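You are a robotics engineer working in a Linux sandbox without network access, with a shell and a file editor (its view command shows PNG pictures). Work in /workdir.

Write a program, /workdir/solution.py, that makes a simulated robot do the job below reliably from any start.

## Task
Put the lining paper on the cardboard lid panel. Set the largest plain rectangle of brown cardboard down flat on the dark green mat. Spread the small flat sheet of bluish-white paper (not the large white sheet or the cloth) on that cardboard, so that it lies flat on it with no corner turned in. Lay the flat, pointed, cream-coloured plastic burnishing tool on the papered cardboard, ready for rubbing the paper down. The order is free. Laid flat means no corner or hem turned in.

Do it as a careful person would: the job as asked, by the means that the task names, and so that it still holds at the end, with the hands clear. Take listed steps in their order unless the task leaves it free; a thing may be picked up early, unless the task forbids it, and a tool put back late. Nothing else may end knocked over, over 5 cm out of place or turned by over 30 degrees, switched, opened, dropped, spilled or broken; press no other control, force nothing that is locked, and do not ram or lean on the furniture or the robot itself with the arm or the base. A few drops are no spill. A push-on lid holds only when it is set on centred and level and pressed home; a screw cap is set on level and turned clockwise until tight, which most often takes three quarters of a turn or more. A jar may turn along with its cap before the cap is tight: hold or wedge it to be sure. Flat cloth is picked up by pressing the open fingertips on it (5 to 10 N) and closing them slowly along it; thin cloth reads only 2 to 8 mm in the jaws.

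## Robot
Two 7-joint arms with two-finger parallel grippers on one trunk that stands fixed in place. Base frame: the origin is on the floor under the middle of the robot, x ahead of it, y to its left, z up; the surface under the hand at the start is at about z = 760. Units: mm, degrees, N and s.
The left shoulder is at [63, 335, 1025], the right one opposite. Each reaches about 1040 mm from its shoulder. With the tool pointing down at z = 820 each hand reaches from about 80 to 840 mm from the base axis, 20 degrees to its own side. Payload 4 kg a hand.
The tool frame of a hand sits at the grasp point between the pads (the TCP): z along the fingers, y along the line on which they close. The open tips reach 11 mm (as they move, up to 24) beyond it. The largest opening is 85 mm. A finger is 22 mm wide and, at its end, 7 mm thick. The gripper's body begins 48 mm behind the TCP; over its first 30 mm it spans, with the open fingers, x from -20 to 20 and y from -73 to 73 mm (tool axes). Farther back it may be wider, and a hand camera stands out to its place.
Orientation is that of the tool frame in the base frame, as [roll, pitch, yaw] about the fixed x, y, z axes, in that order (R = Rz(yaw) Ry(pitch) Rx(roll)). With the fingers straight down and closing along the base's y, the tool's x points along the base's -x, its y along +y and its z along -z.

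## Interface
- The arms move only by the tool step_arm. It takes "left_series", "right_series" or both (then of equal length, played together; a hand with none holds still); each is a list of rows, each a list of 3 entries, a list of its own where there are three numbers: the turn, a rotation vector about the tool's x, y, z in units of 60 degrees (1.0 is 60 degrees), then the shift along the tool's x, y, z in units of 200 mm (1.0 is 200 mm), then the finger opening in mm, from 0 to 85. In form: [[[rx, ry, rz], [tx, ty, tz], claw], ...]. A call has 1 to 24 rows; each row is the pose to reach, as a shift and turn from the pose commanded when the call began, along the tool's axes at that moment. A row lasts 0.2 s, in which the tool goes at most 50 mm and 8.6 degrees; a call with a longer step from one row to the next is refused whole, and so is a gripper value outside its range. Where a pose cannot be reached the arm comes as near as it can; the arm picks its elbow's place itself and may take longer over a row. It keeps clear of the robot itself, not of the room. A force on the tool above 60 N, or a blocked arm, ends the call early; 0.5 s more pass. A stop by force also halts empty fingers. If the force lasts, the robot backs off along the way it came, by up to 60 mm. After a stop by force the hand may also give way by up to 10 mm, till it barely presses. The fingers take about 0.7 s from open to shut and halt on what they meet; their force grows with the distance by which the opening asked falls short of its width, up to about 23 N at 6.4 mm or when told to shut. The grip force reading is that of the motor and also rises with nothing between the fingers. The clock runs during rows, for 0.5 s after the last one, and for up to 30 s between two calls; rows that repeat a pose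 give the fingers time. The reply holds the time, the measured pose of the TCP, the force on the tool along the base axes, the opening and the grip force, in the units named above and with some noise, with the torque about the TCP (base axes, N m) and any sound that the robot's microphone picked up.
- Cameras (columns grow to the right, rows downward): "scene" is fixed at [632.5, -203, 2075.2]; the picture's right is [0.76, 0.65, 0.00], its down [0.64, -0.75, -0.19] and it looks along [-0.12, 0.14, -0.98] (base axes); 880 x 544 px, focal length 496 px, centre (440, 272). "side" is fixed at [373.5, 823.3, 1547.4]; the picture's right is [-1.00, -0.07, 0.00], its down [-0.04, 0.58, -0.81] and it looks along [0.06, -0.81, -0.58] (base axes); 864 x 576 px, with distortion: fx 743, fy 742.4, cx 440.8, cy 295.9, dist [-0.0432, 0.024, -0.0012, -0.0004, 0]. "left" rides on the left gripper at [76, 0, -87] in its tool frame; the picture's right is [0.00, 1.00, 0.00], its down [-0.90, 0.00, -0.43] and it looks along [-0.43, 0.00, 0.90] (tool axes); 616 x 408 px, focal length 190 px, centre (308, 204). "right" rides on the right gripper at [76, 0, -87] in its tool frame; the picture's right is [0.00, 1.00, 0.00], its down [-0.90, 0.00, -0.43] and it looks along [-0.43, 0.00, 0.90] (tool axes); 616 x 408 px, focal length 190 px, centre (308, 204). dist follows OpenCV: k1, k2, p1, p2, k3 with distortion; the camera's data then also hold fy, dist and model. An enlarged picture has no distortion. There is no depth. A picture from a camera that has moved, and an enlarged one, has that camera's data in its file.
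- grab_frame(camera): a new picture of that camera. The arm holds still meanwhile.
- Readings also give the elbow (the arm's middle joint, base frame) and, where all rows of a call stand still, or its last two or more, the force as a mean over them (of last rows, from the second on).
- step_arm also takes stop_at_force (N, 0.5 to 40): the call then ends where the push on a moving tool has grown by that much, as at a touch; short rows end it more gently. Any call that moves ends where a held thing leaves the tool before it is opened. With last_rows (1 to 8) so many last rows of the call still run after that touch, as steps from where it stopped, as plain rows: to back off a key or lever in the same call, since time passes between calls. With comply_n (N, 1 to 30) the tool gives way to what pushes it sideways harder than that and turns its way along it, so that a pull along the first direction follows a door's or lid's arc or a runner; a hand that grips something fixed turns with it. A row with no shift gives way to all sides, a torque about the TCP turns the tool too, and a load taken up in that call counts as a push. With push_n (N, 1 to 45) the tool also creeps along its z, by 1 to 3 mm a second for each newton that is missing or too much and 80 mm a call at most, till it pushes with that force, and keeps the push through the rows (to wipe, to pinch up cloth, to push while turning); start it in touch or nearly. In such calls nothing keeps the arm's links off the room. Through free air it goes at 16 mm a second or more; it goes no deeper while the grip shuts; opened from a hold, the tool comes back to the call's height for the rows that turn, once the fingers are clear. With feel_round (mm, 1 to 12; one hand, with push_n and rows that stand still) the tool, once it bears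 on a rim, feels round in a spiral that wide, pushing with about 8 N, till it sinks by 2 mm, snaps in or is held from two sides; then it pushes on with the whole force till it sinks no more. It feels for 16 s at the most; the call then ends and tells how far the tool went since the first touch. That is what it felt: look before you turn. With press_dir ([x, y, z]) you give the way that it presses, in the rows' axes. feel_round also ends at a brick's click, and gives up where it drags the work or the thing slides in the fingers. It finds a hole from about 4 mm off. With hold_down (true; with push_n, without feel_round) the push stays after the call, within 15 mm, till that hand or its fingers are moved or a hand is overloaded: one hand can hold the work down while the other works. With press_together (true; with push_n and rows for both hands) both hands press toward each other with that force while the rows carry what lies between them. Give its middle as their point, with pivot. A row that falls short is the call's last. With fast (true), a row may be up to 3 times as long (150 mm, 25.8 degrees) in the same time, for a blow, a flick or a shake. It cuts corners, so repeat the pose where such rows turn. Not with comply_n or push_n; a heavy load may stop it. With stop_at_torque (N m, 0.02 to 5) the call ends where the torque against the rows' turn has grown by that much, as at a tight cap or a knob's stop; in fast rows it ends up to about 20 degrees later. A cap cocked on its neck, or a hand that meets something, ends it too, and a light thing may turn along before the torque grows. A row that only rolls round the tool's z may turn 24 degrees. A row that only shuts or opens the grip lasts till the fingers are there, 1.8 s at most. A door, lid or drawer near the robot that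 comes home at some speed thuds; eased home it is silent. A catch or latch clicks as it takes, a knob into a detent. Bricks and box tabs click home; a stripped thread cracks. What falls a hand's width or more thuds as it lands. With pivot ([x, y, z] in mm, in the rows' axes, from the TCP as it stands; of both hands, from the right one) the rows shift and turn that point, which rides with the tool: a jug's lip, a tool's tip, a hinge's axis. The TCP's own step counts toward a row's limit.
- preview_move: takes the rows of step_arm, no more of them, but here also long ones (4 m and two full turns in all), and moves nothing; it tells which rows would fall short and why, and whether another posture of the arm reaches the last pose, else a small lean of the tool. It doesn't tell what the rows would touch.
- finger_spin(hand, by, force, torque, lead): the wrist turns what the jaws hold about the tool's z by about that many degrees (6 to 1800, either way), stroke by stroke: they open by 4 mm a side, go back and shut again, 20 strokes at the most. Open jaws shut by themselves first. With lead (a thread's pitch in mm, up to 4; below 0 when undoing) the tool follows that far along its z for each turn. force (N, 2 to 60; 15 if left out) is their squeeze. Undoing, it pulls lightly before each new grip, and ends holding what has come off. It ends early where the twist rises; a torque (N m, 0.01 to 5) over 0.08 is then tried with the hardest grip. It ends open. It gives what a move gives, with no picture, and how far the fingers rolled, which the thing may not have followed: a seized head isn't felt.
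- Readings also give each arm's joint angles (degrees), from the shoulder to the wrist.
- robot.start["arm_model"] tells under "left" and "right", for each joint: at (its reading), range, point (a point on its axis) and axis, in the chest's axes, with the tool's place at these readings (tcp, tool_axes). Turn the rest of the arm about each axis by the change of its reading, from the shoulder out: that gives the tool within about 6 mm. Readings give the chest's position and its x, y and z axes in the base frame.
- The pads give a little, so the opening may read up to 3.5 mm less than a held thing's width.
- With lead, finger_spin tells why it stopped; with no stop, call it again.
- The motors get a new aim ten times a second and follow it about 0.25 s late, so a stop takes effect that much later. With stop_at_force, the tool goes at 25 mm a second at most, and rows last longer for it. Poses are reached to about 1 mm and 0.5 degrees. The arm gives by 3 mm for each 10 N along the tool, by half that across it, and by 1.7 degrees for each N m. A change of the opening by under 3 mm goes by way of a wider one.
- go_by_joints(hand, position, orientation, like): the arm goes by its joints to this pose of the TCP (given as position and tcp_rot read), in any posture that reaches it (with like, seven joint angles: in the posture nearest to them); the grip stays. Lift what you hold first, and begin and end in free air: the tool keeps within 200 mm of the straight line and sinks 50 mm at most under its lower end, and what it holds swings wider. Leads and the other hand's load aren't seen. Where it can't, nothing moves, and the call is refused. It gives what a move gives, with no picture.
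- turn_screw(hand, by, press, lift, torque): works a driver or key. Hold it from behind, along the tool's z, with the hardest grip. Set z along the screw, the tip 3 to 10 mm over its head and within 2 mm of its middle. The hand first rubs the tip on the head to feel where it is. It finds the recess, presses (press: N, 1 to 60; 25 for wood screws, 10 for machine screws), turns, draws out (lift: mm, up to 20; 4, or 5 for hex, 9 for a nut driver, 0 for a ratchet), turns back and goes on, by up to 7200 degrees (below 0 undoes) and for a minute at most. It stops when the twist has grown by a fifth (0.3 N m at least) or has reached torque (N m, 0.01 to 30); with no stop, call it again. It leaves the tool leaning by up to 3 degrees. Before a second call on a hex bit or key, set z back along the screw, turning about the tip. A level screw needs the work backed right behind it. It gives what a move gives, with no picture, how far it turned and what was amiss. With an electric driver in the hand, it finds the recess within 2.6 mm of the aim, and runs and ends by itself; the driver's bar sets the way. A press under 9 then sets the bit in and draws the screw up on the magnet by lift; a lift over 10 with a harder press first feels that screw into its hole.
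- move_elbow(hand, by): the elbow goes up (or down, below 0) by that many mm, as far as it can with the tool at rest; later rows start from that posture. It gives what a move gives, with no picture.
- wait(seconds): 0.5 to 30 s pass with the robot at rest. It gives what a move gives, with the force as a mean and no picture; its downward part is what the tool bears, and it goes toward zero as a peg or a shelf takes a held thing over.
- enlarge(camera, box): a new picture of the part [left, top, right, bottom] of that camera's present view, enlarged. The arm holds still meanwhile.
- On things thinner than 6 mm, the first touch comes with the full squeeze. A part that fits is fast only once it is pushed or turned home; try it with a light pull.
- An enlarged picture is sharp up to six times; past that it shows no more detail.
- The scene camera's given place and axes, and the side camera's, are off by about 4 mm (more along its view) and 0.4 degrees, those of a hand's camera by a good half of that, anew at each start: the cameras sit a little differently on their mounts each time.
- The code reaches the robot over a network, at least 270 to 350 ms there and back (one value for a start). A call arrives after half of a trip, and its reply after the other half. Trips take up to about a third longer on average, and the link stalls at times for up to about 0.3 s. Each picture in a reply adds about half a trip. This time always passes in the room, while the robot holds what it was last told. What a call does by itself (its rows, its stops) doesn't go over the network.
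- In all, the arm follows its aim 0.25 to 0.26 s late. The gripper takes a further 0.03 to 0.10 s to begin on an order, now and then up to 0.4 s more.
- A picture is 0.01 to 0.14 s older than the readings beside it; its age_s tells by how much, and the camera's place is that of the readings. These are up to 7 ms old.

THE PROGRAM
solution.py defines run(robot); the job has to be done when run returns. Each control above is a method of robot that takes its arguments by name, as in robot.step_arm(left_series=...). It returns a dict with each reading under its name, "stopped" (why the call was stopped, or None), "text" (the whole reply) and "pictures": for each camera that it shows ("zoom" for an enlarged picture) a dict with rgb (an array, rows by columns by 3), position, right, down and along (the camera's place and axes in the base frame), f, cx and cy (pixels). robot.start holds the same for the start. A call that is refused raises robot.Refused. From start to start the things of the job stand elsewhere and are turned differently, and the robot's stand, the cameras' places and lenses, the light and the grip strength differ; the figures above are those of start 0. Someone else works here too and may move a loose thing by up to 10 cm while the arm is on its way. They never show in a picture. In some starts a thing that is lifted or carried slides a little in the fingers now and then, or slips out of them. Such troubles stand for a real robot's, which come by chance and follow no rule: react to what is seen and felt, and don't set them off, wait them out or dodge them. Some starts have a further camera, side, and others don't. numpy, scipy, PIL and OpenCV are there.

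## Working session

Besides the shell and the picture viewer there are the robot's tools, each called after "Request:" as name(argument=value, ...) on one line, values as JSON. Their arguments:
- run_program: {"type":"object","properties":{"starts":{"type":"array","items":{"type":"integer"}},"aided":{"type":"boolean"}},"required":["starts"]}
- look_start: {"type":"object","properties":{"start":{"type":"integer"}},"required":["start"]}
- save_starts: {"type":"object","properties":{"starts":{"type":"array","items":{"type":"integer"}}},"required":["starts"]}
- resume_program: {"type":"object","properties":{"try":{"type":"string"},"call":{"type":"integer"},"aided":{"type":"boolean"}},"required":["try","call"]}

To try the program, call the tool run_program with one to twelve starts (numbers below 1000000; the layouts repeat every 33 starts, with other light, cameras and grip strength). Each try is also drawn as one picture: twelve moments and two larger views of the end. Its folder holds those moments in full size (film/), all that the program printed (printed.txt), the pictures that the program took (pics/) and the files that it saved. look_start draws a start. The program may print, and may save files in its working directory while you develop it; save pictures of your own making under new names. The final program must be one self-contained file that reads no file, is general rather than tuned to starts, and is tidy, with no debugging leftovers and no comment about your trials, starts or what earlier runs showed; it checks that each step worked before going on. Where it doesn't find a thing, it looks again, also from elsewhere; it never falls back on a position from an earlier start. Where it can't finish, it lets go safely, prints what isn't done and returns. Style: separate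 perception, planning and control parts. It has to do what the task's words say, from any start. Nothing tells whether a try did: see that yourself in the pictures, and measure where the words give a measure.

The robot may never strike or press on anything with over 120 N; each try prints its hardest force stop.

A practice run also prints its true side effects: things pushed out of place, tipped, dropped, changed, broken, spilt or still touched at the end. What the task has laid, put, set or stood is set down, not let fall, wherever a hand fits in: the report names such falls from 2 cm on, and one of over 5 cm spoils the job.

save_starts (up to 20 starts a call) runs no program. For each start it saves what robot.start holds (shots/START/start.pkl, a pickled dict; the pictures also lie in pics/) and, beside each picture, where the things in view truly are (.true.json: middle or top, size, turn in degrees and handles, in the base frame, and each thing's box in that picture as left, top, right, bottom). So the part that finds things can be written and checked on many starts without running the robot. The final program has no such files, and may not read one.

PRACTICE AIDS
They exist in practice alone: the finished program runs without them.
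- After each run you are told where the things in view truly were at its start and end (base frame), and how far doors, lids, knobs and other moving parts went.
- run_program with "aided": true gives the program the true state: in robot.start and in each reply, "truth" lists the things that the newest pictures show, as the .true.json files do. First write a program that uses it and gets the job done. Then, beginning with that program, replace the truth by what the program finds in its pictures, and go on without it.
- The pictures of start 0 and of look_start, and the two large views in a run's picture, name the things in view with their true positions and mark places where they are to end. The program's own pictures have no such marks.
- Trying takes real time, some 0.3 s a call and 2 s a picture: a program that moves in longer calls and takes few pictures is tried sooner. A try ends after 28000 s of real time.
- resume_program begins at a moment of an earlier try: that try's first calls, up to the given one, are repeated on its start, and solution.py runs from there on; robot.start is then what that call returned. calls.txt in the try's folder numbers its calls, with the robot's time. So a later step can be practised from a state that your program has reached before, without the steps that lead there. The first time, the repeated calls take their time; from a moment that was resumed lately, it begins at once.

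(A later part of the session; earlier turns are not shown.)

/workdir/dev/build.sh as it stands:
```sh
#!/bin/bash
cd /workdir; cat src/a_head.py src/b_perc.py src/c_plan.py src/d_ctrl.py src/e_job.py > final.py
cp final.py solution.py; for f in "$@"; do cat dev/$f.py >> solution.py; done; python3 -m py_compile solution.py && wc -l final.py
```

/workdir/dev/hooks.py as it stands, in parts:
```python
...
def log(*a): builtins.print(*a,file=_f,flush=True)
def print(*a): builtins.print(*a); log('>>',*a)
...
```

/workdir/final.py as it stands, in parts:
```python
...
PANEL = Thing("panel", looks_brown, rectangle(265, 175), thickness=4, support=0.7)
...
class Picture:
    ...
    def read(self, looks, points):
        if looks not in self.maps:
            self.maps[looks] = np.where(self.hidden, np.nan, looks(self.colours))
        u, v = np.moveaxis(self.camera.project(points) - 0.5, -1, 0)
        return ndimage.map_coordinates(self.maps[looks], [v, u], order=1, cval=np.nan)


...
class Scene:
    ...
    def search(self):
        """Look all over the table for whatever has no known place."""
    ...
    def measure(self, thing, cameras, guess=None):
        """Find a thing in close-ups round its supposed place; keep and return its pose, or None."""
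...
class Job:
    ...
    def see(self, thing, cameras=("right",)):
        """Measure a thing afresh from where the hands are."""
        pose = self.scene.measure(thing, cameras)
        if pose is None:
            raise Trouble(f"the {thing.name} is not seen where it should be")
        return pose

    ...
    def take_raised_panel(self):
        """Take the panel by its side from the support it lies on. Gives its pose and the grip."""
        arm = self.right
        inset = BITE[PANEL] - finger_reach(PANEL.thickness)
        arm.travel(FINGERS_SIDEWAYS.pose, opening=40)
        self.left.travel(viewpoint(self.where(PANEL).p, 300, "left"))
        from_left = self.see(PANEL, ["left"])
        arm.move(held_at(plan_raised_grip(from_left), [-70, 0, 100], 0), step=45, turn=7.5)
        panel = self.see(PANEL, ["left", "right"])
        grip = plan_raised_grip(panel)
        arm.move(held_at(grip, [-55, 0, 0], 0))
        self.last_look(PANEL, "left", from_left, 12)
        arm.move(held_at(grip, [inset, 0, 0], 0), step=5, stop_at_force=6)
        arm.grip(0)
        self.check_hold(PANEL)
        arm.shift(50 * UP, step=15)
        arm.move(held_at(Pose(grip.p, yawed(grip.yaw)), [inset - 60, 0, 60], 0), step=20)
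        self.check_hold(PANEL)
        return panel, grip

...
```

```bash
cd /workdir && python3 - <<'E'
import re,glob,collections
D=collections.defaultdict(list)
for run in sorted(glob.glob('runs/01[5-79]_*')):
    L=open(run+'/log.txt').read().splitlines(); ctx='start'
    for i,l in enumerate(L):
        m=re.match(r'\d+ [lr] (\S+)',l)
        if m: ctx=m[1]
        if l.startswith('>> Trouble'): ctx='trouble'
        m=re.search(r"SEE (\w+) (\[.*?\]) sup=(\[.*?\]) (\S+)",l)
        if m and m[3]!='[]': D[(m[1],m[2],ctx)].append((max(eval(m[3])),m[4]!='None'))
for k in sorted(D):
    v=D[k]; ok=sorted(s for s,f in v if f)
    if len(v)>=8: print(*k,len(v),'fail',len(v)-len(ok),'lowest ok',ok[:6])
E
for s in 80 83 55; do grep SEE runs/019_start$s/log.txt | cut -c1-140 | sed -n '1,12p'; echo; done
```

```text
burnisher ['left'] get_clear/travel 11 fail 4 lowest ok [0.7, 0.77, 0.95, 0.95, 1.0, 1.0]
burnisher ['left'] inspect/travel 28 fail 9 lowest ok [0.72, 0.95, 0.96, 0.98, 0.98, 0.98]
burnisher ['right'] get_clear/travel 22 fail 5 lowest ok [0.7, 1.0, 1.0, 1.0, 1.0, 1.0]
burnisher ['right'] inspect/travel 124 fail 28 lowest ok [0.7, 0.76, 0.85, 0.91, 0.98, 0.99]
burnisher ['right'] lay_burnisher_on_paper/move_burnisher 48 fail 0 lowest ok [0.75, 0.76, 0.76, 0.8, 0.8, 0.8]
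burnisher ['right'] move_burnisher/travel 52 fail 0 lowest ok [0.98, 1.0, 1.0, 1.0, 1.0, 1.0]
burnisher ['right'] start 38 fail 6 lowest ok [0.98, 1.0, 1.0, 1.0, 1.0, 1.0]
burnisher ['scene'] inspect/travel 9 fail 0 lowest ok [1.0, 1.0, 1.0, 1.0, 1.0, 1.0]
mat ['left'] get_clear/travel 21 fail 0 lowest ok [0.49, 0.49, 0.49, 0.5, 0.5, 0.5]
mat ['left'] start 33 fail 33 lowest ok []
mat ['right'] get_clear/travel 27 fail 21 lowest ok [0.49, 0.55, 0.62, 0.7, 0.8, 0.84]
mat ['right'] inspect/travel 72 fail 0 lowest ok [0.56, 0.57, 0.57, 0.59, 0.61, 0.61]
mat ['right'] start 33 fail 33 lowest ok []
mat ['scene'] start 33 fail 0 lowest ok [0.58, 0.6, 0.65, 0.66, 0.67, 0.67]
panel ['left', 'right'] set_panel_on_mat/take_raised_panel 33 fail 0 lowest ok [0.8, 0.81, 0.81, 0.91, 0.96, 0.96]
panel ['left'] get_clear/travel 20 fail 3 lowest ok [0.81, 0.86, 0.9, 1.0, 1.0, 1.0]
panel ['left'] set_panel_on_mat/take_raised_panel 33 fail 0 lowest ok [0.97, 0.99, 0.99, 0.99, 0.99, 0.99]
panel ['left'] spread_paper_on_panel/scoop_up 35 fail 2 lowest ok [0.73, 0.74, 0.75, 0.75, 0.8, 0.82]
panel ['left'] start 22 fail 1 lowest ok [0.73, 0.74, 0.78, 0.83, 0.86, 0.86]
panel ['left'] take_raised_panel/travel 35 fail 0 lowest ok [0.98, 0.98, 0.99, 0.99, 0.99, 0.99]
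panel ['right'] get_clear/travel 17 fail 9 lowest ok [0.73, 0.92, 0.95, 0.98, 0.99, 1.0]
panel ['right'] inspect/travel 104 fail 1 lowest ok [0.82, 0.83, 0.84, 1.0, 1.0, 1.0]
panel ['right'] start 33 fail 22 lowest ok [0.73, 0.73, 0.75, 0.75, 0.75, 0.75]
paper ['left'] get_clear/travel 25 fail 7 lowest ok [0.92, 0.94, 0.95, 1.0, 1.0, 1.0]
paper ['right'] bring_to_edge/shift 34 fail 0 lowest ok [0.95, 0.95, 0.97, 0.97, 0.97, 0.97]
paper ['right'] drag/travel 27 fail 0 lowest ok [0.81, 0.92, 0.99, 1.0, 1.0, 1.0]
paper ['right'] get_clear/travel 14 fail 6 lowest ok [0.82, 0.84, 0.97, 0.98, 1.0, 1.0]
paper ['right'] inspect/travel 108 fail 0 lowest ok [0.84, 0.9, 1.0, 1.0, 1.0, 1.0]
paper ['right'] start 34 fail 1 lowest ok [0.83, 1.0, 1.0, 1.0, 1.0, 1.0]
  4 SEE mat ['right'] sup=[0.0, 0.0] None  TRUE [779.0, -13.0, 764.0] -90.0 0 None
  5 SEE mat ['left'] sup=[0.0, 0.29, 0.0, 0.0] None  TRUE [779.0, -13.0, 764.0] -90.0 0 None
  6 SEE mat ['scene'] sup=[0.71, 0.71, 0.54, 0.49] [783.2 -11.4 762.5] yaw=90.5 tilt=0.0 err=[ 4.2  1.6 -1.5] dyaw=0.5 
  8 SEE panel ['right'] sup=[0.64, 0.64, 0.64, 0.64, 0.31] None  TRUE [469.0, 280.0, 909.0] 0.0 9 None
  9 SEE panel ['left'] sup=[1.0, 1.0] [470.6 280.3 908.3] yaw=-0.1 tilt=8.9 err=[ 1.6  0.3 -0.7] dyaw=-0.1 
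  10 SEE paper ['right'] sup=[1.0, 1.0] [463.2 -56.4 760.2] yaw=90.7 tilt=0.0 err=[ 3.2 -6.4  0.2] dyaw=0.0 
  11 SEE burnisher ['right'] sup=[1.0, 1.0, 0.4, 0.81, 0.81, 0.52] [ 327.1 -211.9  764.5] yaw=66.7 tilt=0.0 err=[ 2.8 -6.8  0.5] dyaw=-0.3 
  14 SEE mat ['right'] sup=[0.77, 0.77, 0.35, 0.35] [770.6  -5.2 762.5] yaw=90.7 tilt=0.0 err=[-8.4  7.8 -1.5] dyaw=0.7 
  20 SEE panel ['left'] sup=[1.0, 1.0] [467.  279.7 907. ] yaw=-0.0 tilt=9.6 err=[-2.  -0.3 -2. ] dyaw=-0.0 
  23 SEE panel ['left', 'right'] sup=[0.83, 0.91] [470.2 279.7 908.8] yaw=0.1 tilt=13.4 err=[ 1.2 -0.3 -0.2] dyaw=0.1 
  25 SEE panel ['left'] sup=[1.0, 1.0] [467.  279.5 907.1] yaw=-0.0 tilt=9.5 err=[-2.  -0.5 -1.9] dyaw=-0.0 
  42 SEE mat ['right'] sup=[0.71, 0.72, 0.43, 0.43] [768.9  -5.3 762.5] yaw=90.8 tilt=0.0 err=[-10.1   7.7  -1.5] dyaw=0.8 

  4 SEE mat ['right'] sup=[0.0, 0.0, 0.0, 0.0] None  TRUE [829.0, -64.0, 764.0] -90.0 0 None
  5 SEE mat ['left'] sup=[0.0, 0.0] None  TRUE [829.0, -64.0, 764.0] -90.0 0 None
  6 SEE mat ['scene'] sup=[0.64, 0.67, 0.55, 0.56] [838.  -59.8 762.5] yaw=90.6 tilt=0.0 err=[ 9.   4.2 -1.5] dyaw=0.6 
  8 SEE panel ['right'] sup=[0.57, 0.57, 0.33, 0.59, 0.59] None  TRUE [519.0, 230.0, 909.0] 0.0 9 None
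  10 SEE panel ['left'] sup=[0.78, 0.78, 0.77, 0.77] [515.7 229.8 913.1] yaw=0.1 tilt=9.6 err=[-3.3 -0.2  4.1] dyaw=0.1 
  11 SEE paper ['right'] sup=[1.0, 1.0] [ 512.6 -101.6  760.2] yaw=90.7 tilt=0.0 err=[ 2.6 -1.6  0.2] dyaw=0.0 
  12 SEE burnisher ['right'] sup=[1.0, 1.0, 0.51, 0.85, 0.82, 0.58] [ 311.8 -314.5  764.5] yaw=-35.8 tilt=0.0 err=[-1.6 -5.1  0.5] dyaw=-0.8
  15 SEE mat ['right'] sup=[0.59, 0.59, 0.55, 0.0] [831.3 -50.7 762.5] yaw=90.5 tilt=0.0 err=[ 2.3 13.3 -1.5] dyaw=0.5 
  21 SEE panel ['left'] sup=[1.0, 1.0] [523.5 229.6 911.4] yaw=0.1 tilt=8.9 err=[ 4.5 -0.4  2.4] dyaw=0.1 
  24 SEE panel ['left', 'right'] sup=[0.96, 0.96] [522.9 228.7 908.5] yaw=0.1 tilt=9.4 err=[ 3.9 -1.3 -0.5] dyaw=0.1 
  26 SEE panel ['left'] sup=[1.0, 1.0] [523.6 229.5 911.6] yaw=0.1 tilt=9.0 err=[ 4.6 -0.5  2.6] dyaw=0.1 
  43 SEE mat ['right'] sup=[0.57, 0.5, 0.37, 0.36] [831.6 -49.9 762.5] yaw=90.5 tilt=0.0 err=[ 2.6 14.1 -1.5] dyaw=0.5 

  5 SEE mat ['right'] sup=[0.34, 0.0, 0.34, 0.0, 0.34, 0.0, 0.0, 0.0] None  TRUE [779.0, -64.0, 764.0] -90.0 0 None
  6 SEE mat ['left'] sup=[0.0, 0.0] None  TRUE [779.0, -64.0, 764.0] -90.0 0 None
  7 SEE mat ['scene'] sup=[0.69, 0.68, 0.49, 0.51] [762.8 -55.3 762.5] yaw=90.5 tilt=0.0 err=[-16.2   8.7  -1.5] dyaw=0.5 
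  9 SEE panel ['right'] sup=[0.67, 0.67, 0.67, 0.67] None  TRUE [469.0, 230.0, 909.0] 0.0 9 None
  10 SEE panel ['left'] sup=[1.0, 1.0] [472.  229.7 901.2] yaw=-0.2 tilt=9.4 err=[ 3.  -0.3 -7.8] dyaw=-0.2 
  11 SEE paper ['right'] sup=[1.0, 1.0] [ 457.1 -101.5  760.2] yaw=90.9 tilt=0.0 err=[-2.9 -1.5  0.2] dyaw=0.0 
  12 SEE burnisher ['right'] sup=[0.0, 0.0] None  TRUE [396.0, -558.0, 764.0] 72.0 0 None
  13 SEE burnisher ['left'] sup=[0.0, 0.0] None  TRUE [396.0, -558.0, 764.0] 72.0 0 None
  15 SEE burnisher ['scene'] sup=[0.47, 0.52, 0.47, 0.53, 0.5, 0.52, 0.47, 0.44, 0.44, 0.52, 0.5, 0.44] None  TRUE [396.0, -558.0, 764.0] 72
  16 SEE burnisher ['right'] sup=[0.0, 0.0] None  TRUE [396.0, -558.0, 764.0] 72.0 0 None
  17 SEE burnisher ['left'] sup=[0.0, 0.0] None  TRUE [396.0, -558.0, 764.0] 72.0 0 None
  19 SEE burnisher ['scene'] sup=[0.44, 0.45, 0.46, 0.52, 0.55, 0.48, 0.56, 0.55, 0.48, 0.52, 0.5, 0.43] None  TRUE [396.0, -558.0, 764.0] 7
```

```bash
cd /workdir && python3 - <<'E'
import re,glob
for run in sorted(glob.glob('runs/01[2-9]_*')):
    try: L=open(run+'/log.txt').read().splitlines()
    except: continue
    for i,l in enumerate(L):
        if "SEE panel ['left', 'right']" in l:
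            prev=[x for x in L[:i] if "SEE panel ['left']" in x][-1]
            f=lambda x:(re.search(r'\[([^\]\']*)\] yaw',x)[1].split()[2],re.search(r'tilt=(\S+)',x)[1],(re.search(r'err=(\[.*?\])',x) or [0,''])[1])
            print(run[5:],*f(prev),'|',*f(l)); break
E
```

```text
013_start14 911.6 9.0 [ 3.  -1.5  2.6] | 909.3 8.8 [ 2.4 -1.7  0.3]
013_start26 905.6 9.0 [-0.5  0.7 -3.4] | 907.9 9.4 [ 0.3  0.4 -1.1]
014_start33 906.7 8.4  | 910.6 9.8 
014_start34 908.7 9.2  | 911.5 9.8 
014_start35 907.4 8.8  | 910.9 9.5 
014_start36 905.9 8.9  | 910. 9.8 
014_start37 907.7 8.4  | 911.8 9.4 
014_start38 904.2 8.6  | 906.2 9.5 
014_start39 909.5 8.9  | 909.2 9.4 
014_start40 903.2 9.1  | 907.9 9.2 
014_start41 905.7 8.5  | 908.9 9.6 
014_start42 905.3 8.5  | 910.3 9.8 
014_start43 906.2 8.9  | 910.1 9.8 
014_start44 906.1 9.0  | 912.4 9.3 
015_start45 912.8 9.1  | 909.4 9.2 
015_start46 904.4 8.9  | 910.6 9.3 
015_start51 907.1 8.9  | 910.5 9.8 
015_start52 910.2 9.3  | 912.4 9.3 
015_start54 904. 8.7  | 910.4 9.8 
015_start55 900.6 9.1  | 903.9 12.5 
015_start56 906.9 9.0  | 911.6 9.8 
015_start57 906.1 8.2  | 907.7 9.1 
015_start62 904.1 8.7  | 908.9 9.5 
015_start63 904.4 8.7  | 908.7 9.7 
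015_start64 911.1 8.6  | 909.1 9.1 
015_start65 906.9 8.6  | 909.8 9.4 
016_start0 909.2 8.4 [ 2.6 -2.   0.2] | 909.6 9.4 [ 3.  -2.1  0.6]
016_start1 908.3 9.2 [-1.6 -1.6 -0.7] | 909.6 9.1 [-1.3 -1.7  0.6]
016_start15 906.7 8.8 [-1.8  1.7 -2.3] | 908.7 9.4 [-1.   1.2 -0.3]
016_start16 907.3 9.2 [-0.9 -0.1 -1.7] | 910.3 9.5 [-0.1 -0.4  1.3]
016_start17 908.4 9.0 [ 0.7 -4.  -0.6] | 910.7 9.2 [ 1.4 -4.   1.7]
016_start2 902.9 8.6 [-1.6  2.3 -6.1] | 906.7 9.9 [-0.7  1.5 -2.3]
016_start20 905.2 9.1 [-2.4 -1.9 -3.8] | 910. 9.6 [-0.8 -1.6  1. ]
016_start25 905.2 9.0 [-2.4 -3.5 -3.8] | 907.7 12.7 [ 0.7 -2.7 -1.3]
016_start27 906.7 8.9 [-0.6 -2.9 -2.3] | 910.3 9.2 [ 0.4 -2.5  1.3]
016_start28 906.9 8.4 [-3.7  0.5 -2.1] | 909.6 8.8 [-2.8  0.7  0.6]
016_start3 906.2 9.5 [-2.2 -0.6 -2.8] | 911. 9.1 [-1.3  0.3  2. ]
016_start4 904.7 8.9 [-1.8 -0.8 -4.3] | 909.5 9.3 [-1.  -0.9  0.5]
017_start24 908.6 8.9 [ 0.4 -1.9 -0.4] | 911.5 9.7 [ 1.4 -2.2  2.5]
017_start26 905.5 8.9 [-0.7  0.8 -3.5] | 907.7 9.5 [ 0.3  0.4 -1.3]
017_start28 906.9 8.5 [-3.9  0.7 -2.1] | 909.7 8.8 [-3.   0.7  0.7]
019_start0 909.1 8.3 [ 2.2 -1.8  0.1] | 909.7 9.4 [ 2.9 -2.2  0.7]
019_start28 906.9 8.5 [-3.8  0.6 -2.1] | 909.5 8.8 [-3.   0.6  0.5]
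019_start3 906.3 9.4 [-2.9 -0.2 -2.7] | 910.9 9.0 [-1.8  0.5  1.9]
019_start55 900.6 9.0 [-4.4 -0.1 -8.4] | 903.8 12.4 [-1.5  0.7 -5.2]
019_start80 907. 9.6 [-2.  -0.3 -2. ] | 908.8 13.4 [ 1.2 -0.3 -0.2]
019_start83 911.4 8.9 [ 4.5 -0.4  2.4] | 908.5 9.4 [ 3.9 -1.3 -0.5]
```

```bash
cd /workdir && python3 - <<'E'
def sub(f,a,b):
    s=open(f).read(); assert s.count(a)==1,(f,a,s.count(a)); open(f,'w').write(s.replace(a,b))
sub('src/e_job.py','''        panel = self.see(PANEL, ["left", "right"])
''','''        panel = self.scene.measure(PANEL, ["left", "right"]) or from_left
''')
E
dev/build.sh; cmp final.py solution.py && echo pure; cp solution.py dev/sol_020.py
```

```text
1249 final.py
pure
```

Request:
run_program(starts=[113,116,121,123,125,106,128,129,130,131,99,100])

```text
start 113: the program ran to its end; ended at 235 s after 111 calls; force stops 0; side effects: none; picture: runs/020_start113/film.png
truly, at the start (base frame, mm): lid panel middle [469.0, 280.0, 909.0], turned 0.0 degrees; craft mat middle [779.0, -14.0, 764.0], turned -90.0 degrees; lining paper middle [460.0, -50.0, 760.0]; lid panel top [469.0, 280.0, 911.0], turned 0.0 degrees; burnisher middle [326.0, -202.0, 764.0], turned 67.0 degrees; keepsake box lid middle [497.0, 280.0, 888.0], turned to -0.0 degrees (shut 0.0, open 110.0)
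truly, at the end (base frame, mm): lid panel middle [760.0, -49.0, 767.0], turned -91.0 degrees; craft mat middle [779.0, -14.0, 764.0], turned -90.0 degrees; lining paper middle [758.0, -50.0, 769.0]; lid panel top [760.0, -49.0, 768.0], turned -91.0 degrees; burnisher middle [757.0, -50.0, 773.0], turned -134.0 degrees; foam strip middle [614.0, 37.0, 761.0], turned 84.0 degrees; straightedge middle [696.0, -239.0, 761.0], turned 174.0 degrees; desk pad middle [807.0, -13.0, 768.0], turned -90.0 degrees; cardboard offcut middle [649.0, -309.0, 761.0], turned -90.0 degrees; glitter lid middle [871.0, -280.0, 829.0], turned -90.0 degrees; white paint cap middle [632.0, -379.0, 824.0], turned 130.0 degrees; trinket box middle [871.0, -275.0, 797.0], turned -90.0 degrees; lime paint cap middle [604.0, -377.0, 806.0], turned 140.0 degrees; keepsake box lid middle [497.0, 280.0, 888.0], turned to -0.0 degrees (shut 0.0, open 110.0); paint bottle middle [632.0, -379.0, 793.0], turned 130.0 degrees; red lid middle [737.0, -394.0, 826.0], turned -90.0 degrees
truly, parts that move: keepsake box lid turns from 0 (shut) to 110 (open) degrees: -0 at the start, -0 to -0 on the way, -0 at the end; keepsake box drawer slides from 0 (shut) to 95 (open) mm: -0 at the start, -0 to -0 on the way, 0 at the end
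Done: the panel is on the mat, the paper on the panel and the burnisher on the paper.

start 116: the program ran to its end; ended at 250 s after 124 calls; force stops 0; side effects: none; picture: runs/020_start116/film.png
truly, at the start (base frame, mm): lid panel middle [519.0, 230.0, 909.0], turned 0.0 degrees; craft mat middle [829.0, -64.0, 764.0], turned -90.0 degrees; lining paper middle [510.0, -100.0, 760.0]; lid panel top [519.0, 230.0, 911.0], turned 0.0 degrees; burnisher middle [317.0, -312.0, 764.0], turned -35.0 degrees; keepsake box lid middle [547.0, 230.0, 888.0], turned to -0.0 degrees (shut 0.0, open 110.0)
truly, at the end (base frame, mm): lid panel middle [811.0, -98.0, 767.0], turned -90.0 degrees; craft mat middle [829.0, -64.0, 764.0], turned -90.0 degrees; lining paper middle [810.0, -94.0, 769.0]; lid panel top [811.0, -98.0, 768.0], turned -90.0 degrees; burnisher middle [807.0, -94.0, 773.0], turned -132.0 degrees; foam strip middle [664.0, -13.0, 761.0], turned 84.0 degrees; desk pad middle [857.0, -63.0, 768.0], turned -90.0 degrees; straightedge middle [746.0, -289.0, 761.0], turned 174.0 degrees; cardboard offcut middle [699.0, -359.0, 761.0], turned -90.0 degrees; glitter lid middle [921.0, -330.0, 829.0], turned -90.0 degrees; white paint cap middle [682.0, -429.0, 824.0], turned 130.0 degrees; trinket box middle [921.0, -325.0, 797.0], turned -90.0 degrees; lime paint cap middle [654.0, -427.0, 806.0], turned 140.0 degrees; paint bottle middle [682.0, -429.0, 793.0], turned 130.0 degrees; red lid middle [787.0, -444.0, 826.0], turned -90.0 degrees; bow middle [539.0, -362.0, 765.0], turned -95.0 degrees
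truly, parts that move: keepsake box lid turns from 0 (shut) to 110 (open) degrees: -0 at the start, -0 to -0 on the way, -0 at the end; punch lever turns from 0 (shut) to 26 (open) degrees: -0 at the start, -0 to -0 on the way, -0 at the end; keepsake box drawer slides from 0 (shut) to 95 (open) mm: -0 at the start, -0 to -0 on the way, 0 at the end
Done: the panel is on the mat, the paper on the panel and the burnisher on the paper.

start 121: the program ran to its end; ended at 240 s after 115 calls; force stops 0; side effects: none; picture: runs/020_start121/film.png
truly, at the start (base frame, mm): lid panel middle [469.0, 230.0, 909.0], turned 0.0 degrees; craft mat middle [779.0, -63.0, 764.0], turned -90.0 degrees; lining paper middle [460.0, -100.0, 760.0]; lid panel top [469.0, 230.0, 911.0], turned 0.0 degrees; burnisher middle [396.0, -558.0, 764.0], turned 72.0 degrees; keepsake box lid middle [497.0, 230.0, 888.0], turned to -0.0 degrees (shut 0.0, open 110.0); bow middle [489.0, -362.0, 765.0], turned -95.0 degrees; keepsake box middle [501.0, 230.0, 822.0], turned -90.0 degrees; glue bottle cap middle [300.0, -550.0, 915.0], turned -90.0 degrees; lime paint cap middle [604.0, -427.0, 806.0], turned 140.0 degrees; white paint cap middle [632.0, -429.0, 824.0], turned 130.0 degrees; keepsake box drawer middle [483.0, 230.0, 782.0], slid to -0.0 (shut 0.0, open 95.0); alcohol bottle cap middle [510.0, -540.0, 863.0], turned -100.0 degrees
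truly, at the end (base frame, mm): lid panel middle [764.0, -102.0, 767.0], turned -91.0 degrees; craft mat middle [779.0, -63.0, 764.0], turned -90.0 degrees; lining paper middle [765.0, -103.0, 769.0]; lid panel top [764.0, -102.0, 768.0], turned -91.0 degrees; burnisher middle [761.0, -109.0, 773.0], turned -134.0 degrees; foam strip middle [614.0, -13.0, 761.0], turned 84.0 degrees; desk pad middle [807.0, -62.0, 768.0], turned -90.0 degrees; straightedge middle [696.0, -289.0, 761.0], turned 174.0 degrees; cardboard offcut middle [649.0, -359.0, 761.0], turned -90.0 degrees; glitter lid middle [871.0, -330.0, 829.0], turned -90.0 degrees; white paint cap middle [632.0, -429.0, 824.0], turned 130.0 degrees; trinket box middle [871.0, -324.0, 797.0], turned -90.0 degrees; lime paint cap middle [604.0, -427.0, 806.0], turned 140.0 degrees; paint bottle middle [632.0, -429.0, 793.0], turned 130.0 degrees; red lid middle [737.0, -444.0, 826.0], turned -90.0 degrees; paint bottle middle [604.0, -427.0, 784.0], turned 140.0 degrees
truly, parts that move: keepsake box lid turns from 0 (shut) to 110 (open) degrees: -0 at the start, -0 to -0 on the way, -0 at the end; keepsake box drawer slides from 0 (shut) to 95 (open) mm: -0 at the start, -0 to -0 on the way, 0 at the end; punch lever turns from 0 (shut) to 26 (open) degrees: -0 at the start, -0 to -0 on the way, -0 at the end
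Done: the panel is on the mat, the paper on the panel and the burnisher on the paper.

start 123: the program ran to its end; ended at 234 s after 114 calls; force stops 0; side effects: none; picture: runs/020_start123/film.png
truly, at the start (base frame, mm): lid panel middle [469.0, 230.0, 909.0], turned 0.0 degrees; craft mat middle [779.0, -64.0, 764.0], turned -90.0 degrees; lining paper middle [460.0, -100.0, 760.0]; lid panel top [469.0, 230.0, 911.0], turned 0.0 degrees; burnisher middle [260.0, -231.0, 764.0], turned 174.0 degrees; keepsake box lid middle [497.0, 230.0, 888.0], turned to -0.0 degrees (shut 0.0, open 110.0); foam strip middle [614.0, -13.0, 761.0], turned 84.0 degrees; keepsake box middle [501.0, 230.0, 822.0], turned -90.0 degrees; keepsake box drawer middle [483.0, 230.0, 782.0], slid to -0.0 (shut 0.0, open 95.0); bow middle [489.0, -362.0, 765.0], turned -95.0 degrees
truly, at the end (base frame, mm): lid panel middle [766.0, -100.0, 767.0], turned -91.0 degrees; craft mat middle [779.0, -64.0, 764.0], turned -90.0 degrees; lining paper middle [766.0, -91.0, 769.0]; lid panel top [766.0, -100.0, 768.0], turned -91.0 degrees; burnisher middle [773.0, -86.0, 773.0], turned 48.0 degrees; foam strip middle [614.0, -13.0, 761.0], turned 84.0 degrees; desk pad middle [807.0, -63.0, 768.0], turned -90.0 degrees; straightedge middle [696.0, -289.0, 761.0], turned 174.0 degrees; glitter lid middle [871.0, -330.0, 829.0], turned -90.0 degrees; cardboard offcut middle [649.0, -359.0, 761.0], turned -90.0 degrees; trinket box middle [871.0, -325.0, 797.0], turned -90.0 degrees; white paint cap middle [632.0, -429.0, 824.0], turned 130.0 degrees; lime paint cap middle [604.0, -427.0, 806.0], turned 140.0 degrees; red lid middle [737.0, -444.0, 826.0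], turned -90.0 degrees; paint bottle middle [632.0, -429.0, 793.0], turned 130.0 degrees; paint bottle middle [604.0, -427.0, 784.0], turned 140.0 degrees
truly, parts that move: keepsake box lid turns from 0 (shut) to 110 (open) degrees: -0 at the start, -0 to -0 on the way, -0 at the end; keepsake box drawer slides from 0 (shut) to 95 (open) mm: -0 at the start, -0 to -0 on the way, -0 at the end; punch lever turns from 0 (shut) to 26 (open) degrees: -0 at the start, -0 to -0 on the way, -0 at the end
Done: the panel is on the mat, the paper on the panel and the burnisher on the paper.

start 125: the program ran to its end; ended at 300 s after 150 calls; force stops 0; side effects: none; picture: runs/020_start125/film.png
truly, at the start (base frame, mm): lid panel middle [469.0, 230.0, 909.0], turned 0.0 degrees; craft mat middle [779.0, -64.0, 764.0], turned -90.0 degrees; lining paper middle [461.0, -100.0, 760.0]; lid panel top [469.0, 230.0, 911.0], turned 0.0 degrees; burnisher middle [407.0, -178.0, 765.0], turned 179.0 degrees; keepsake box lid middle [497.0, 230.0, 888.0], turned to -0.0 degrees (shut 0.0, open 110.0); keepsake box middle [501.0, 230.0, 822.0], turned -90.0 degrees; keepsake box drawer middle [483.0, 230.0, 782.0], slid to -0.0 (shut 0.0, open 95.0)
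truly, at the end (base frame, mm): lid panel middle [759.0, -107.0, 767.0], turned -90.0 degrees; craft mat middle [779.0, -64.0, 764.0], turned -90.0 degrees; lining paper middle [761.0, -112.0, 769.0]; lid panel top [759.0, -107.0, 768.0], turned -90.0 degrees; burnisher middle [763.0, -107.0, 773.0], turned 49.0 degrees; foam strip middle [614.0, -13.0, 761.0], turned 84.0 degrees; straightedge middle [696.0, -289.0, 761.0], turned 174.0 degrees; desk pad middle [807.0, -63.0, 768.0], turned -90.0 degrees; cardboard offcut middle [649.0, -359.0, 761.0], turned -90.0 degrees; glitter lid middle [871.0, -330.0, 829.0], turned -90.0 degrees; white paint cap middle [632.0, -429.0, 824.0], turned 130.0 degrees; lime paint cap middle [604.0, -427.0, 806.0], turned 140.0 degrees; trinket box middle [871.0, -325.0, 797.0], turned -90.0 degrees; paint bottle middle [632.0, -429.0, 793.0], turned 130.0 degrees; red lid middle [737.0, -444.0, 826.0], turned -90.0 degrees; paint bottle middle [604.0, -427.0, 784.0], turned 140.0 degrees
truly, parts that move: keepsake box lid turns from 0 (shut) to 110 (open) degrees: -0 at the start, -0 to -0 on the way, -0 at the end; keepsake box drawer slides from 0 (shut) to 95 (open) mm: -0 at the start, -0 to -0 on the way, 0 at the end; punch lever turns from 0 (shut) to 26 (open) degrees: -0 at the start, -0 to -0 on the way, -0 at the end
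Done: the panel is on the mat, the paper on the panel and the burnisher on the paper.

start 106: the program ran to its end; ended at 286 s after 143 calls; force stops 0; side effects: none; picture: runs/020_start106/film.png
truly, at the start (base frame, mm): lid panel middle [469.0, 280.0, 909.0], turned 0.0 degrees; craft mat middle [779.0, -14.0, 764.0], turned -90.0 degrees; lining paper middle [460.0, -50.0, 760.0]; lid panel top [469.0, 280.0, 911.0], turned 0.0 degrees; burnisher middle [409.0, -198.0, 764.0], turned -76.0 degrees; keepsake box lid middle [497.0, 280.0, 888.0], turned to -0.0 degrees (shut 0.0, open 110.0); keepsake box middle [501.0, 280.0, 822.0], turned -90.0 degrees; foam strip middle [614.0, 37.0, 761.0], turned 84.0 degrees; keepsake box drawer middle [483.0, 280.0, 782.0], slid to -0.0 (shut 0.0, open 95.0)
truly, at the end (base frame, mm): lid panel middle [755.0, -65.0, 767.0], turned -90.0 degrees; craft mat middle [779.0, -14.0, 764.0], turned -90.0 degrees; lining paper middle [758.0, -67.0, 769.0]; lid panel top [755.0, -65.0, 768.0], turned -90.0 degrees; burnisher middle [759.0, -67.0, 773.0], turned 48.0 degrees; straightedge middle [696.0, -239.0, 761.0], turned 174.0 degrees; foam strip middle [614.0, 37.0, 761.0], turned 84.0 degrees; desk pad middle [807.0, -13.0, 768.0], turned -90.0 degrees; cardboard offcut middle [649.0, -309.0, 761.0], turned -90.0 degrees; glitter lid middle [871.0, -280.0, 829.0], turned -90.0 degrees; white paint cap middle [632.0, -379.0, 824.0], turned 130.0 degrees; lime paint cap middle [604.0, -377.0, 806.0], turned 140.0 degrees; trinket box middle [871.0, -275.0, 797.0], turned -90.0 degrees; paint bottle middle [632.0, -379.0, 793.0], turned 130.0 degrees; red lid middle [737.0, -394.0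, 826.0], turned -90.0 degrees; paint bottle middle [604.0, -377.0, 784.0], turned 140.0 degrees
truly, parts that move: keepsake box lid turns from 0 (shut) to 110 (open) degrees: -0 at the start, -0 to -0 on the way, -0 at the end; keepsake box drawer slides from 0 (shut) to 95 (open) mm: -0 at the start, -0 to -0 on the way, 0 at the end
Done: the panel is on the mat, the paper on the panel and the burnisher on the paper.

start 128: the program ran to its end; ended at 782 s after 614 calls; force stops 0; side effects: glue bottle tipped; glue bottle was pushed out of place; picture: runs/020_start128/film.png
truly, at the start (base frame, mm): lid panel middle [469.0, 230.0, 909.0], turned 0.0 degrees; craft mat middle [779.0, -64.0, 764.0], turned -90.0 degrees; lining paper middle [460.0, -100.0, 760.0]; lid panel top [469.0, 230.0, 911.0], turned 0.0 degrees; burnisher middle [306.0, -157.0, 764.0], turned 51.0 degrees; keepsake box lid middle [497.0, 230.0, 888.0], turned to -0.0 degrees (shut 0.0, open 110.0); keepsake box middle [501.0, 230.0, 822.0], turned -90.0 degrees; keepsake box drawer middle [483.0, 230.0, 782.0], slid to -0.0 (shut 0.0, open 95.0)
truly, at the end (base frame, mm): lid panel middle [775.0, -100.0, 767.0], turned -87.0 degrees; craft mat middle [779.0, -64.0, 764.0], turned -90.0 degrees; lining paper middle [415.0, -58.0, 760.0]; lid panel top [775.0, -100.0, 768.0], turned -87.0 degrees; burnisher middle [325.0, -506.0, 764.0], turned -135.0 degrees; keepsake box lid middle [497.0, 230.0, 888.0], turned to -0.0 degrees (shut 0.0, open 110.0); foam strip middle [614.0, -13.0, 761.0], turned 84.0 degrees; keepsake box middle [501.0, 230.0, 822.0], turned -90.0 degrees; keepsake box drawer middle [483.0, 230.0, 782.0], slid to 0.0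 (shut 0.0, open 95.0); bow middle [489.0, -362.0, 765.0], turned -95.0 degrees; paper sheet middle [476.0, 575.0, 760.0]; straightedge middle [696.0, -289.0, 761.0], turned 174.0 degrees; punch lever middle [503.0, 740.0, 825.0], turned to -0.0 degrees (shut 0.0, open 26.0)
truly, parts that move: keepsake box lid turns from 0 (shut) to 110 (open) degrees: -0 at the start, -0 to -0 on the way, -0 at the end; keepsake box drawer slides from 0 (shut) to 95 (open) mm: -0 at the start, -0 to -0 on the way, 0 at the end; punch lever turns from 0 (shut) to 26 (open) degrees: -0 at the start, -0 to -0 on the way, -0 at the end
Trouble: row 1 steps farther than a row can; nothing moved.
Trouble: row 1 steps farther than a row can; nothing moved.
Trouble: row 1 steps farther than a row can; nothing moved.
Trouble: row 1 steps farther than a row can; nothing moved.
Trouble: row 1 steps farther than a row can; nothing moved.
Trouble: row 1 steps farther than a row can; nothing moved.
Trouble: row 1 steps farther than a row can; nothing moved.
Trouble: row 1 steps farther than a row can; nothing moved.
Trouble: row 1 steps farther than a row can; nothing moved.
Trouble: row 1 steps farther than a row can; nothing moved.
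Trouble: row 1 steps farther than a row can; nothing moved.
Trouble: row 1 steps farther than a row can; nothing moved.
Trouble: row 1 steps farther than a row can; nothing moved.
Trouble: row 1 steps farther than a row can; nothing moved.
Trouble: row 1 steps farther than a row can; nothing moved.
Trouble: row 1 steps farther than a row can; nothing moved.
Trouble: row 1 steps farther than a row can; nothing moved.
Trouble: row 1 steps farther than a row can; nothing moved.
Not done: spread the paper on the panel; lay the burnisher on the paper

start 129: the program ran to its end; ended at 242 s after 118 calls; force stops 0; side effects: none; picture: runs/020_start129/film.png
truly, at the start (base frame, mm): lid panel middle [469.0, 230.0, 909.0], turned 0.0 degrees; craft mat middle [779.0, -64.0, 764.0], turned -90.0 degrees; lining paper middle [460.0, -100.0, 760.0]; lid panel top [469.0, 230.0, 911.0], turned 0.0 degrees; burnisher middle [382.0, -409.0, 764.0], turned 167.0 degrees; keepsake box lid middle [497.0, 230.0, 888.0], turned to -0.0 degrees (shut 0.0, open 110.0); keepsake box middle [501.0, 230.0, 822.0], turned -90.0 degrees; keepsake box drawer middle [483.0, 230.0, 782.0], slid to -0.0 (shut 0.0, open 95.0)
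truly, at the end (base frame, mm): lid panel middle [762.0, -122.0, 767.0], turned -91.0 degrees; craft mat middle [779.0, -64.0, 764.0], turned -90.0 degrees; lining paper middle [763.0, -126.0, 769.0]; lid panel top [762.0, -122.0, 768.0], turned -91.0 degrees; burnisher middle [770.0, -118.0, 773.0], turned 46.0 degrees; straightedge middle [696.0, -289.0, 761.0], turned 174.0 degrees; foam strip middle [614.0, -13.0, 761.0], turned 84.0 degrees; desk pad middle [807.0, -63.0, 768.0], turned -90.0 degrees; cardboard offcut middle [649.0, -359.0, 761.0], turned -90.0 degrees; glitter lid middle [871.0, -330.0, 829.0], turned -90.0 degrees; white paint cap middle [632.0, -429.0, 824.0], turned 130.0 degrees; lime paint cap middle [604.0, -427.0, 806.0], turned 140.0 degrees; trinket box middle [871.0, -325.0, 797.0], turned -90.0 degrees; paint bottle middle [632.0, -429.0, 793.0], turned 130.0 degrees; red lid middle [737.0, -444.0, 826.0], turned -90.0 degrees; paint bottle middle [604.0, -427.0, 784.0], turned 140.0 degrees
truly, parts that move: keepsake box lid turns from 0 (shut) to 110 (open) degrees: -0 at the start, -0 to -0 on the way, -0 at the end; keepsake box drawer slides from 0 (shut) to 95 (open) mm: -0 at the start, -0 to -0 on the way, 0 at the end; punch lever turns from 0 (shut) to 26 (open) degrees: -0 at the start, -0 to -0 on the way, -0 at the end
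Done: the panel is on the mat, the paper on the panel and the burnisher on the paper.

start 130: the program ran to its end; ended at 243 s after 116 calls; force stops 0; side effects: none; picture: runs/020_start130/film.png
truly, at the start (base frame, mm): lid panel middle [469.0, 230.0, 909.0], turned 0.0 degrees; craft mat middle [779.0, -64.0, 764.0], turned -90.0 degrees; lining paper middle [460.0, -100.0, 760.0]; lid panel top [469.0, 230.0, 911.0], turned 0.0 degrees; burnisher middle [299.0, -296.0, 764.0], turned 29.0 degrees; keepsake box lid middle [497.0, 230.0, 888.0], turned to -0.0 degrees (shut 0.0, open 110.0); keepsake box middle [501.0, 230.0, 822.0], turned -90.0 degrees; keepsake box drawer middle [483.0, 230.0, 782.0], slid to -0.0 (shut 0.0, open 95.0)
truly, at the end (base frame, mm): lid panel middle [753.0, -119.0, 767.0], turned -95.0 degrees; craft mat middle [779.0, -64.0, 764.0], turned -90.0 degrees; lining paper middle [753.0, -122.0, 769.0]; lid panel top [753.0, -119.0, 768.0], turned -95.0 degrees; burnisher middle [745.0, -129.0, 773.0], turned -137.0 degrees; straightedge middle [696.0, -289.0, 761.0], turned 174.0 degrees; foam strip middle [614.0, -13.0, 761.0], turned 84.0 degrees; desk pad middle [807.0, -63.0, 768.0], turned -90.0 degrees; cardboard offcut middle [649.0, -359.0, 761.0], turned -90.0 degrees; glitter lid middle [871.0, -330.0, 829.0], turned -90.0 degrees; white paint cap middle [632.0, -429.0, 824.0], turned 130.0 degrees; lime paint cap middle [604.0, -427.0, 806.0], turned 140.0 degrees; trinket box middle [871.0, -325.0, 797.0], turned -90.0 degrees; paint bottle middle [632.0, -429.0, 793.0], turned 130.0 degrees; red lid middle [737.0, -444.0, 826.0], turned -90.0 degrees; paint bottle middle [604.0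, -427.0, 784.0], turned 140.0 degrees
truly, parts that move: keepsake box lid turns from 0 (shut) to 110 (open) degrees: -0 at the start, -0 to -0 on the way, -0 at the end; keepsake box drawer slides from 0 (shut) to 95 (open) mm: -0 at the start, -0 to -0 on the way, 0 at the end; punch lever turns from 0 (shut) to 26 (open) degrees: -0 at the start, -0 to -0 on the way, -0 at the end
Done: the panel is on the mat, the paper on the panel and the burnisher on the paper.

start 131: the program ran to its end; ended at 242 s after 117 calls; force stops 0; side effects: none; picture: runs/020_start131/film.png
truly, at the start (base frame, mm): lid panel middle [519.0, 180.0, 909.0], turned 0.0 degrees; craft mat middle [829.0, -114.0, 764.0], turned -90.0 degrees; lining paper middle [510.0, -150.0, 760.0]; lid panel top [519.0, 180.0, 911.0], turned 0.0 degrees; burnisher middle [383.0, -545.0, 764.0], turned -3.0 degrees; keepsake box lid middle [547.0, 180.0, 888.0], turned to -0.0 degrees (shut 0.0, open 110.0)
truly, at the end (base frame, mm): lid panel middle [812.0, -150.0, 767.0], turned -91.0 degrees; craft mat middle [829.0, -114.0, 764.0], turned -90.0 degrees; lining paper middle [816.0, -149.0, 769.0]; lid panel top [812.0, -150.0, 768.0], turned -91.0 degrees; burnisher middle [813.0, -152.0, 773.0], turned -132.0 degrees; foam strip middle [664.0, -63.0, 761.0], turned 84.0 degrees; desk pad middle [857.0, -113.0, 768.0], turned -90.0 degrees; straightedge middle [746.0, -339.0, 761.0], turned 174.0 degrees; glitter lid middle [921.0, -380.0, 829.0], turned -90.0 degrees; cardboard offcut middle [699.0, -409.0, 761.0], turned -90.0 degrees; white paint cap middle [682.0, -479.0, 824.0], turned 130.0 degrees; trinket box middle [921.0, -375.0, 797.0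], turned -90.0 degrees; lime paint cap middle [654.0, -477.0, 806.0], turned 140.0 degrees; paint bottle middle [682.0, -479.0, 793.0], turned 130.0 degrees; red lid middle [787.0, -494.0, 826.0], turned -90.0 degrees; paint bottle middle [654.0, -477.0, 784.0], turned 140.0 degrees
truly, parts that move: keepsake box lid turns from 0 (shut) to 110 (open) degrees: -0 at the start, -0 to -0 on the way, -0 at the end; punch lever turns from 0 (shut) to 26 (open) degrees: -0 at the start, -0 to -0 on the way, -0 at the end; keepsake box drawer slides from 0 (shut) to 95 (open) mm: -0 at the start, -0 to -0 on the way, 0 at the end
Done: the panel is on the mat, the paper on the panel and the burnisher on the paper.

start 99: the program ran to its end; ended at 244 s after 115 calls; force stops 0; side effects: none; picture: runs/020_start99/film.png
truly, at the start (base frame, mm): lid panel middle [469.0, 230.0, 909.0], turned 0.0 degrees; craft mat middle [779.0, -64.0, 764.0], turned -90.0 degrees; lining paper middle [460.0, -100.0, 760.0]; lid panel top [469.0, 230.0, 911.0], turned 0.0 degrees; burnisher middle [414.0, -480.0, 764.0], turned -77.0 degrees; keepsake box lid middle [497.0, 230.0, 888.0], turned to -0.0 degrees (shut 0.0, open 110.0)
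truly, at the end (base frame, mm): lid panel middle [761.0, -101.0, 767.0], turned -90.0 degrees; craft mat middle [779.0, -64.0, 764.0], turned -90.0 degrees; lining paper middle [761.0, -101.0, 769.0]; lid panel top [761.0, -101.0, 768.0], turned -90.0 degrees; burnisher middle [764.0, -97.0, 773.0], turned 46.0 degrees; foam strip middle [614.0, -13.0, 761.0], turned 84.0 degrees; straightedge middle [696.0, -289.0, 761.0], turned 174.0 degrees; desk pad middle [807.0, -63.0, 768.0], turned -90.0 degrees; cardboard offcut middle [649.0, -359.0, 761.0], turned -90.0 degrees; glitter lid middle [871.0, -330.0, 829.0], turned -90.0 degrees; white paint cap middle [632.0, -429.0, 824.0], turned 130.0 degrees; trinket box middle [871.0, -325.0, 797.0], turned -90.0 degrees; lime paint cap middle [604.0, -427.0, 806.0], turned 140.0 degrees; paint bottle middle [632.0, -429.0, 793.0], turned 130.0 degrees; red lid middle [737.0, -444.0, 826.0], turned -90.0 degrees; paint bottle middle [604.0, -427.0, 784.0], turned 140.0 degrees
truly, parts that move: keepsake box lid turns from 0 (shut) to 110 (open) degrees: -0 at the start, -0 to -0 on the way, -0 at the end; punch lever turns from 0 (shut) to 26 (open) degrees: -0 at the start, -0 to -0 on the way, -0 at the end; keepsake box drawer slides from 0 (shut) to 95 (open) mm: -0 at the start, -0 to -0 on the way, -0 at the end
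Done: the panel is on the mat, the paper on the panel and the burnisher on the paper.

start 100: the program ran to its end; ended at 235 s after 114 calls; force stops 0; side effects: none; picture: runs/020_start100/film.png
truly, at the start (base frame, mm): lid panel middle [519.0, 280.0, 909.0], turned 0.0 degrees; craft mat middle [829.0, -14.0, 764.0], turned -90.0 degrees; lining paper middle [510.0, -50.0, 760.0]; lid panel top [519.0, 280.0, 911.0], turned 0.0 degrees; burnisher middle [306.0, -232.0, 764.0], turned -68.0 degrees; keepsake box lid middle [547.0, 280.0, 888.0], turned to -0.0 degrees (shut 0.0, open 110.0); bow middle [539.0, -312.0, 765.0], turned -95.0 degrees; glue bottle cap middle [350.0, -500.0, 915.0], turned -90.0 degrees
truly, at the end (base frame, mm): lid panel middle [811.0, -55.0, 767.0], turned -92.0 degrees; craft mat middle [829.0, -14.0, 764.0], turned -90.0 degrees; lining paper middle [812.0, -59.0, 769.0]; lid panel top [811.0, -55.0, 768.0], turned -92.0 degrees; burnisher middle [819.0, -53.0, 773.0], turned 47.0 degrees; foam strip middle [664.0, 37.0, 761.0], turned 84.0 degrees; straightedge middle [746.0, -239.0, 761.0], turned 174.0 degrees; desk pad middle [857.0, -13.0, 768.0], turned -90.0 degrees; cardboard offcut middle [699.0, -309.0, 761.0], turned -90.0 degrees; glitter lid middle [921.0, -280.0, 829.0], turned -90.0 degrees; white paint cap middle [682.0, -379.0, 824.0], turned 130.0 degrees; trinket box middle [921.0, -275.0, 797.0], turned -90.0 degrees; lime paint cap middle [654.0, -377.0, 806.0], turned 140.0 degrees; paint bottle middle [682.0, -379.0, 793.0], turned 130.0 degrees; red lid middle [787.0, -394.0, 826.0], turned -90.0 degrees; paint bottle middle [654.0, -377.0, 784.0], turned 140.0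 degrees
truly, parts that move: keepsake box lid turns from 0 (shut) to 110 (open) degrees: -0 at the start, -0 to -0 on the way, -0 at the end; keepsake box drawer slides from 0 (shut) to 95 (open) mm: -0 at the start, -0 to -0 on the way, 0 at the end
Done: the panel is on the mat, the paper on the panel and the burnisher on the paper.
```

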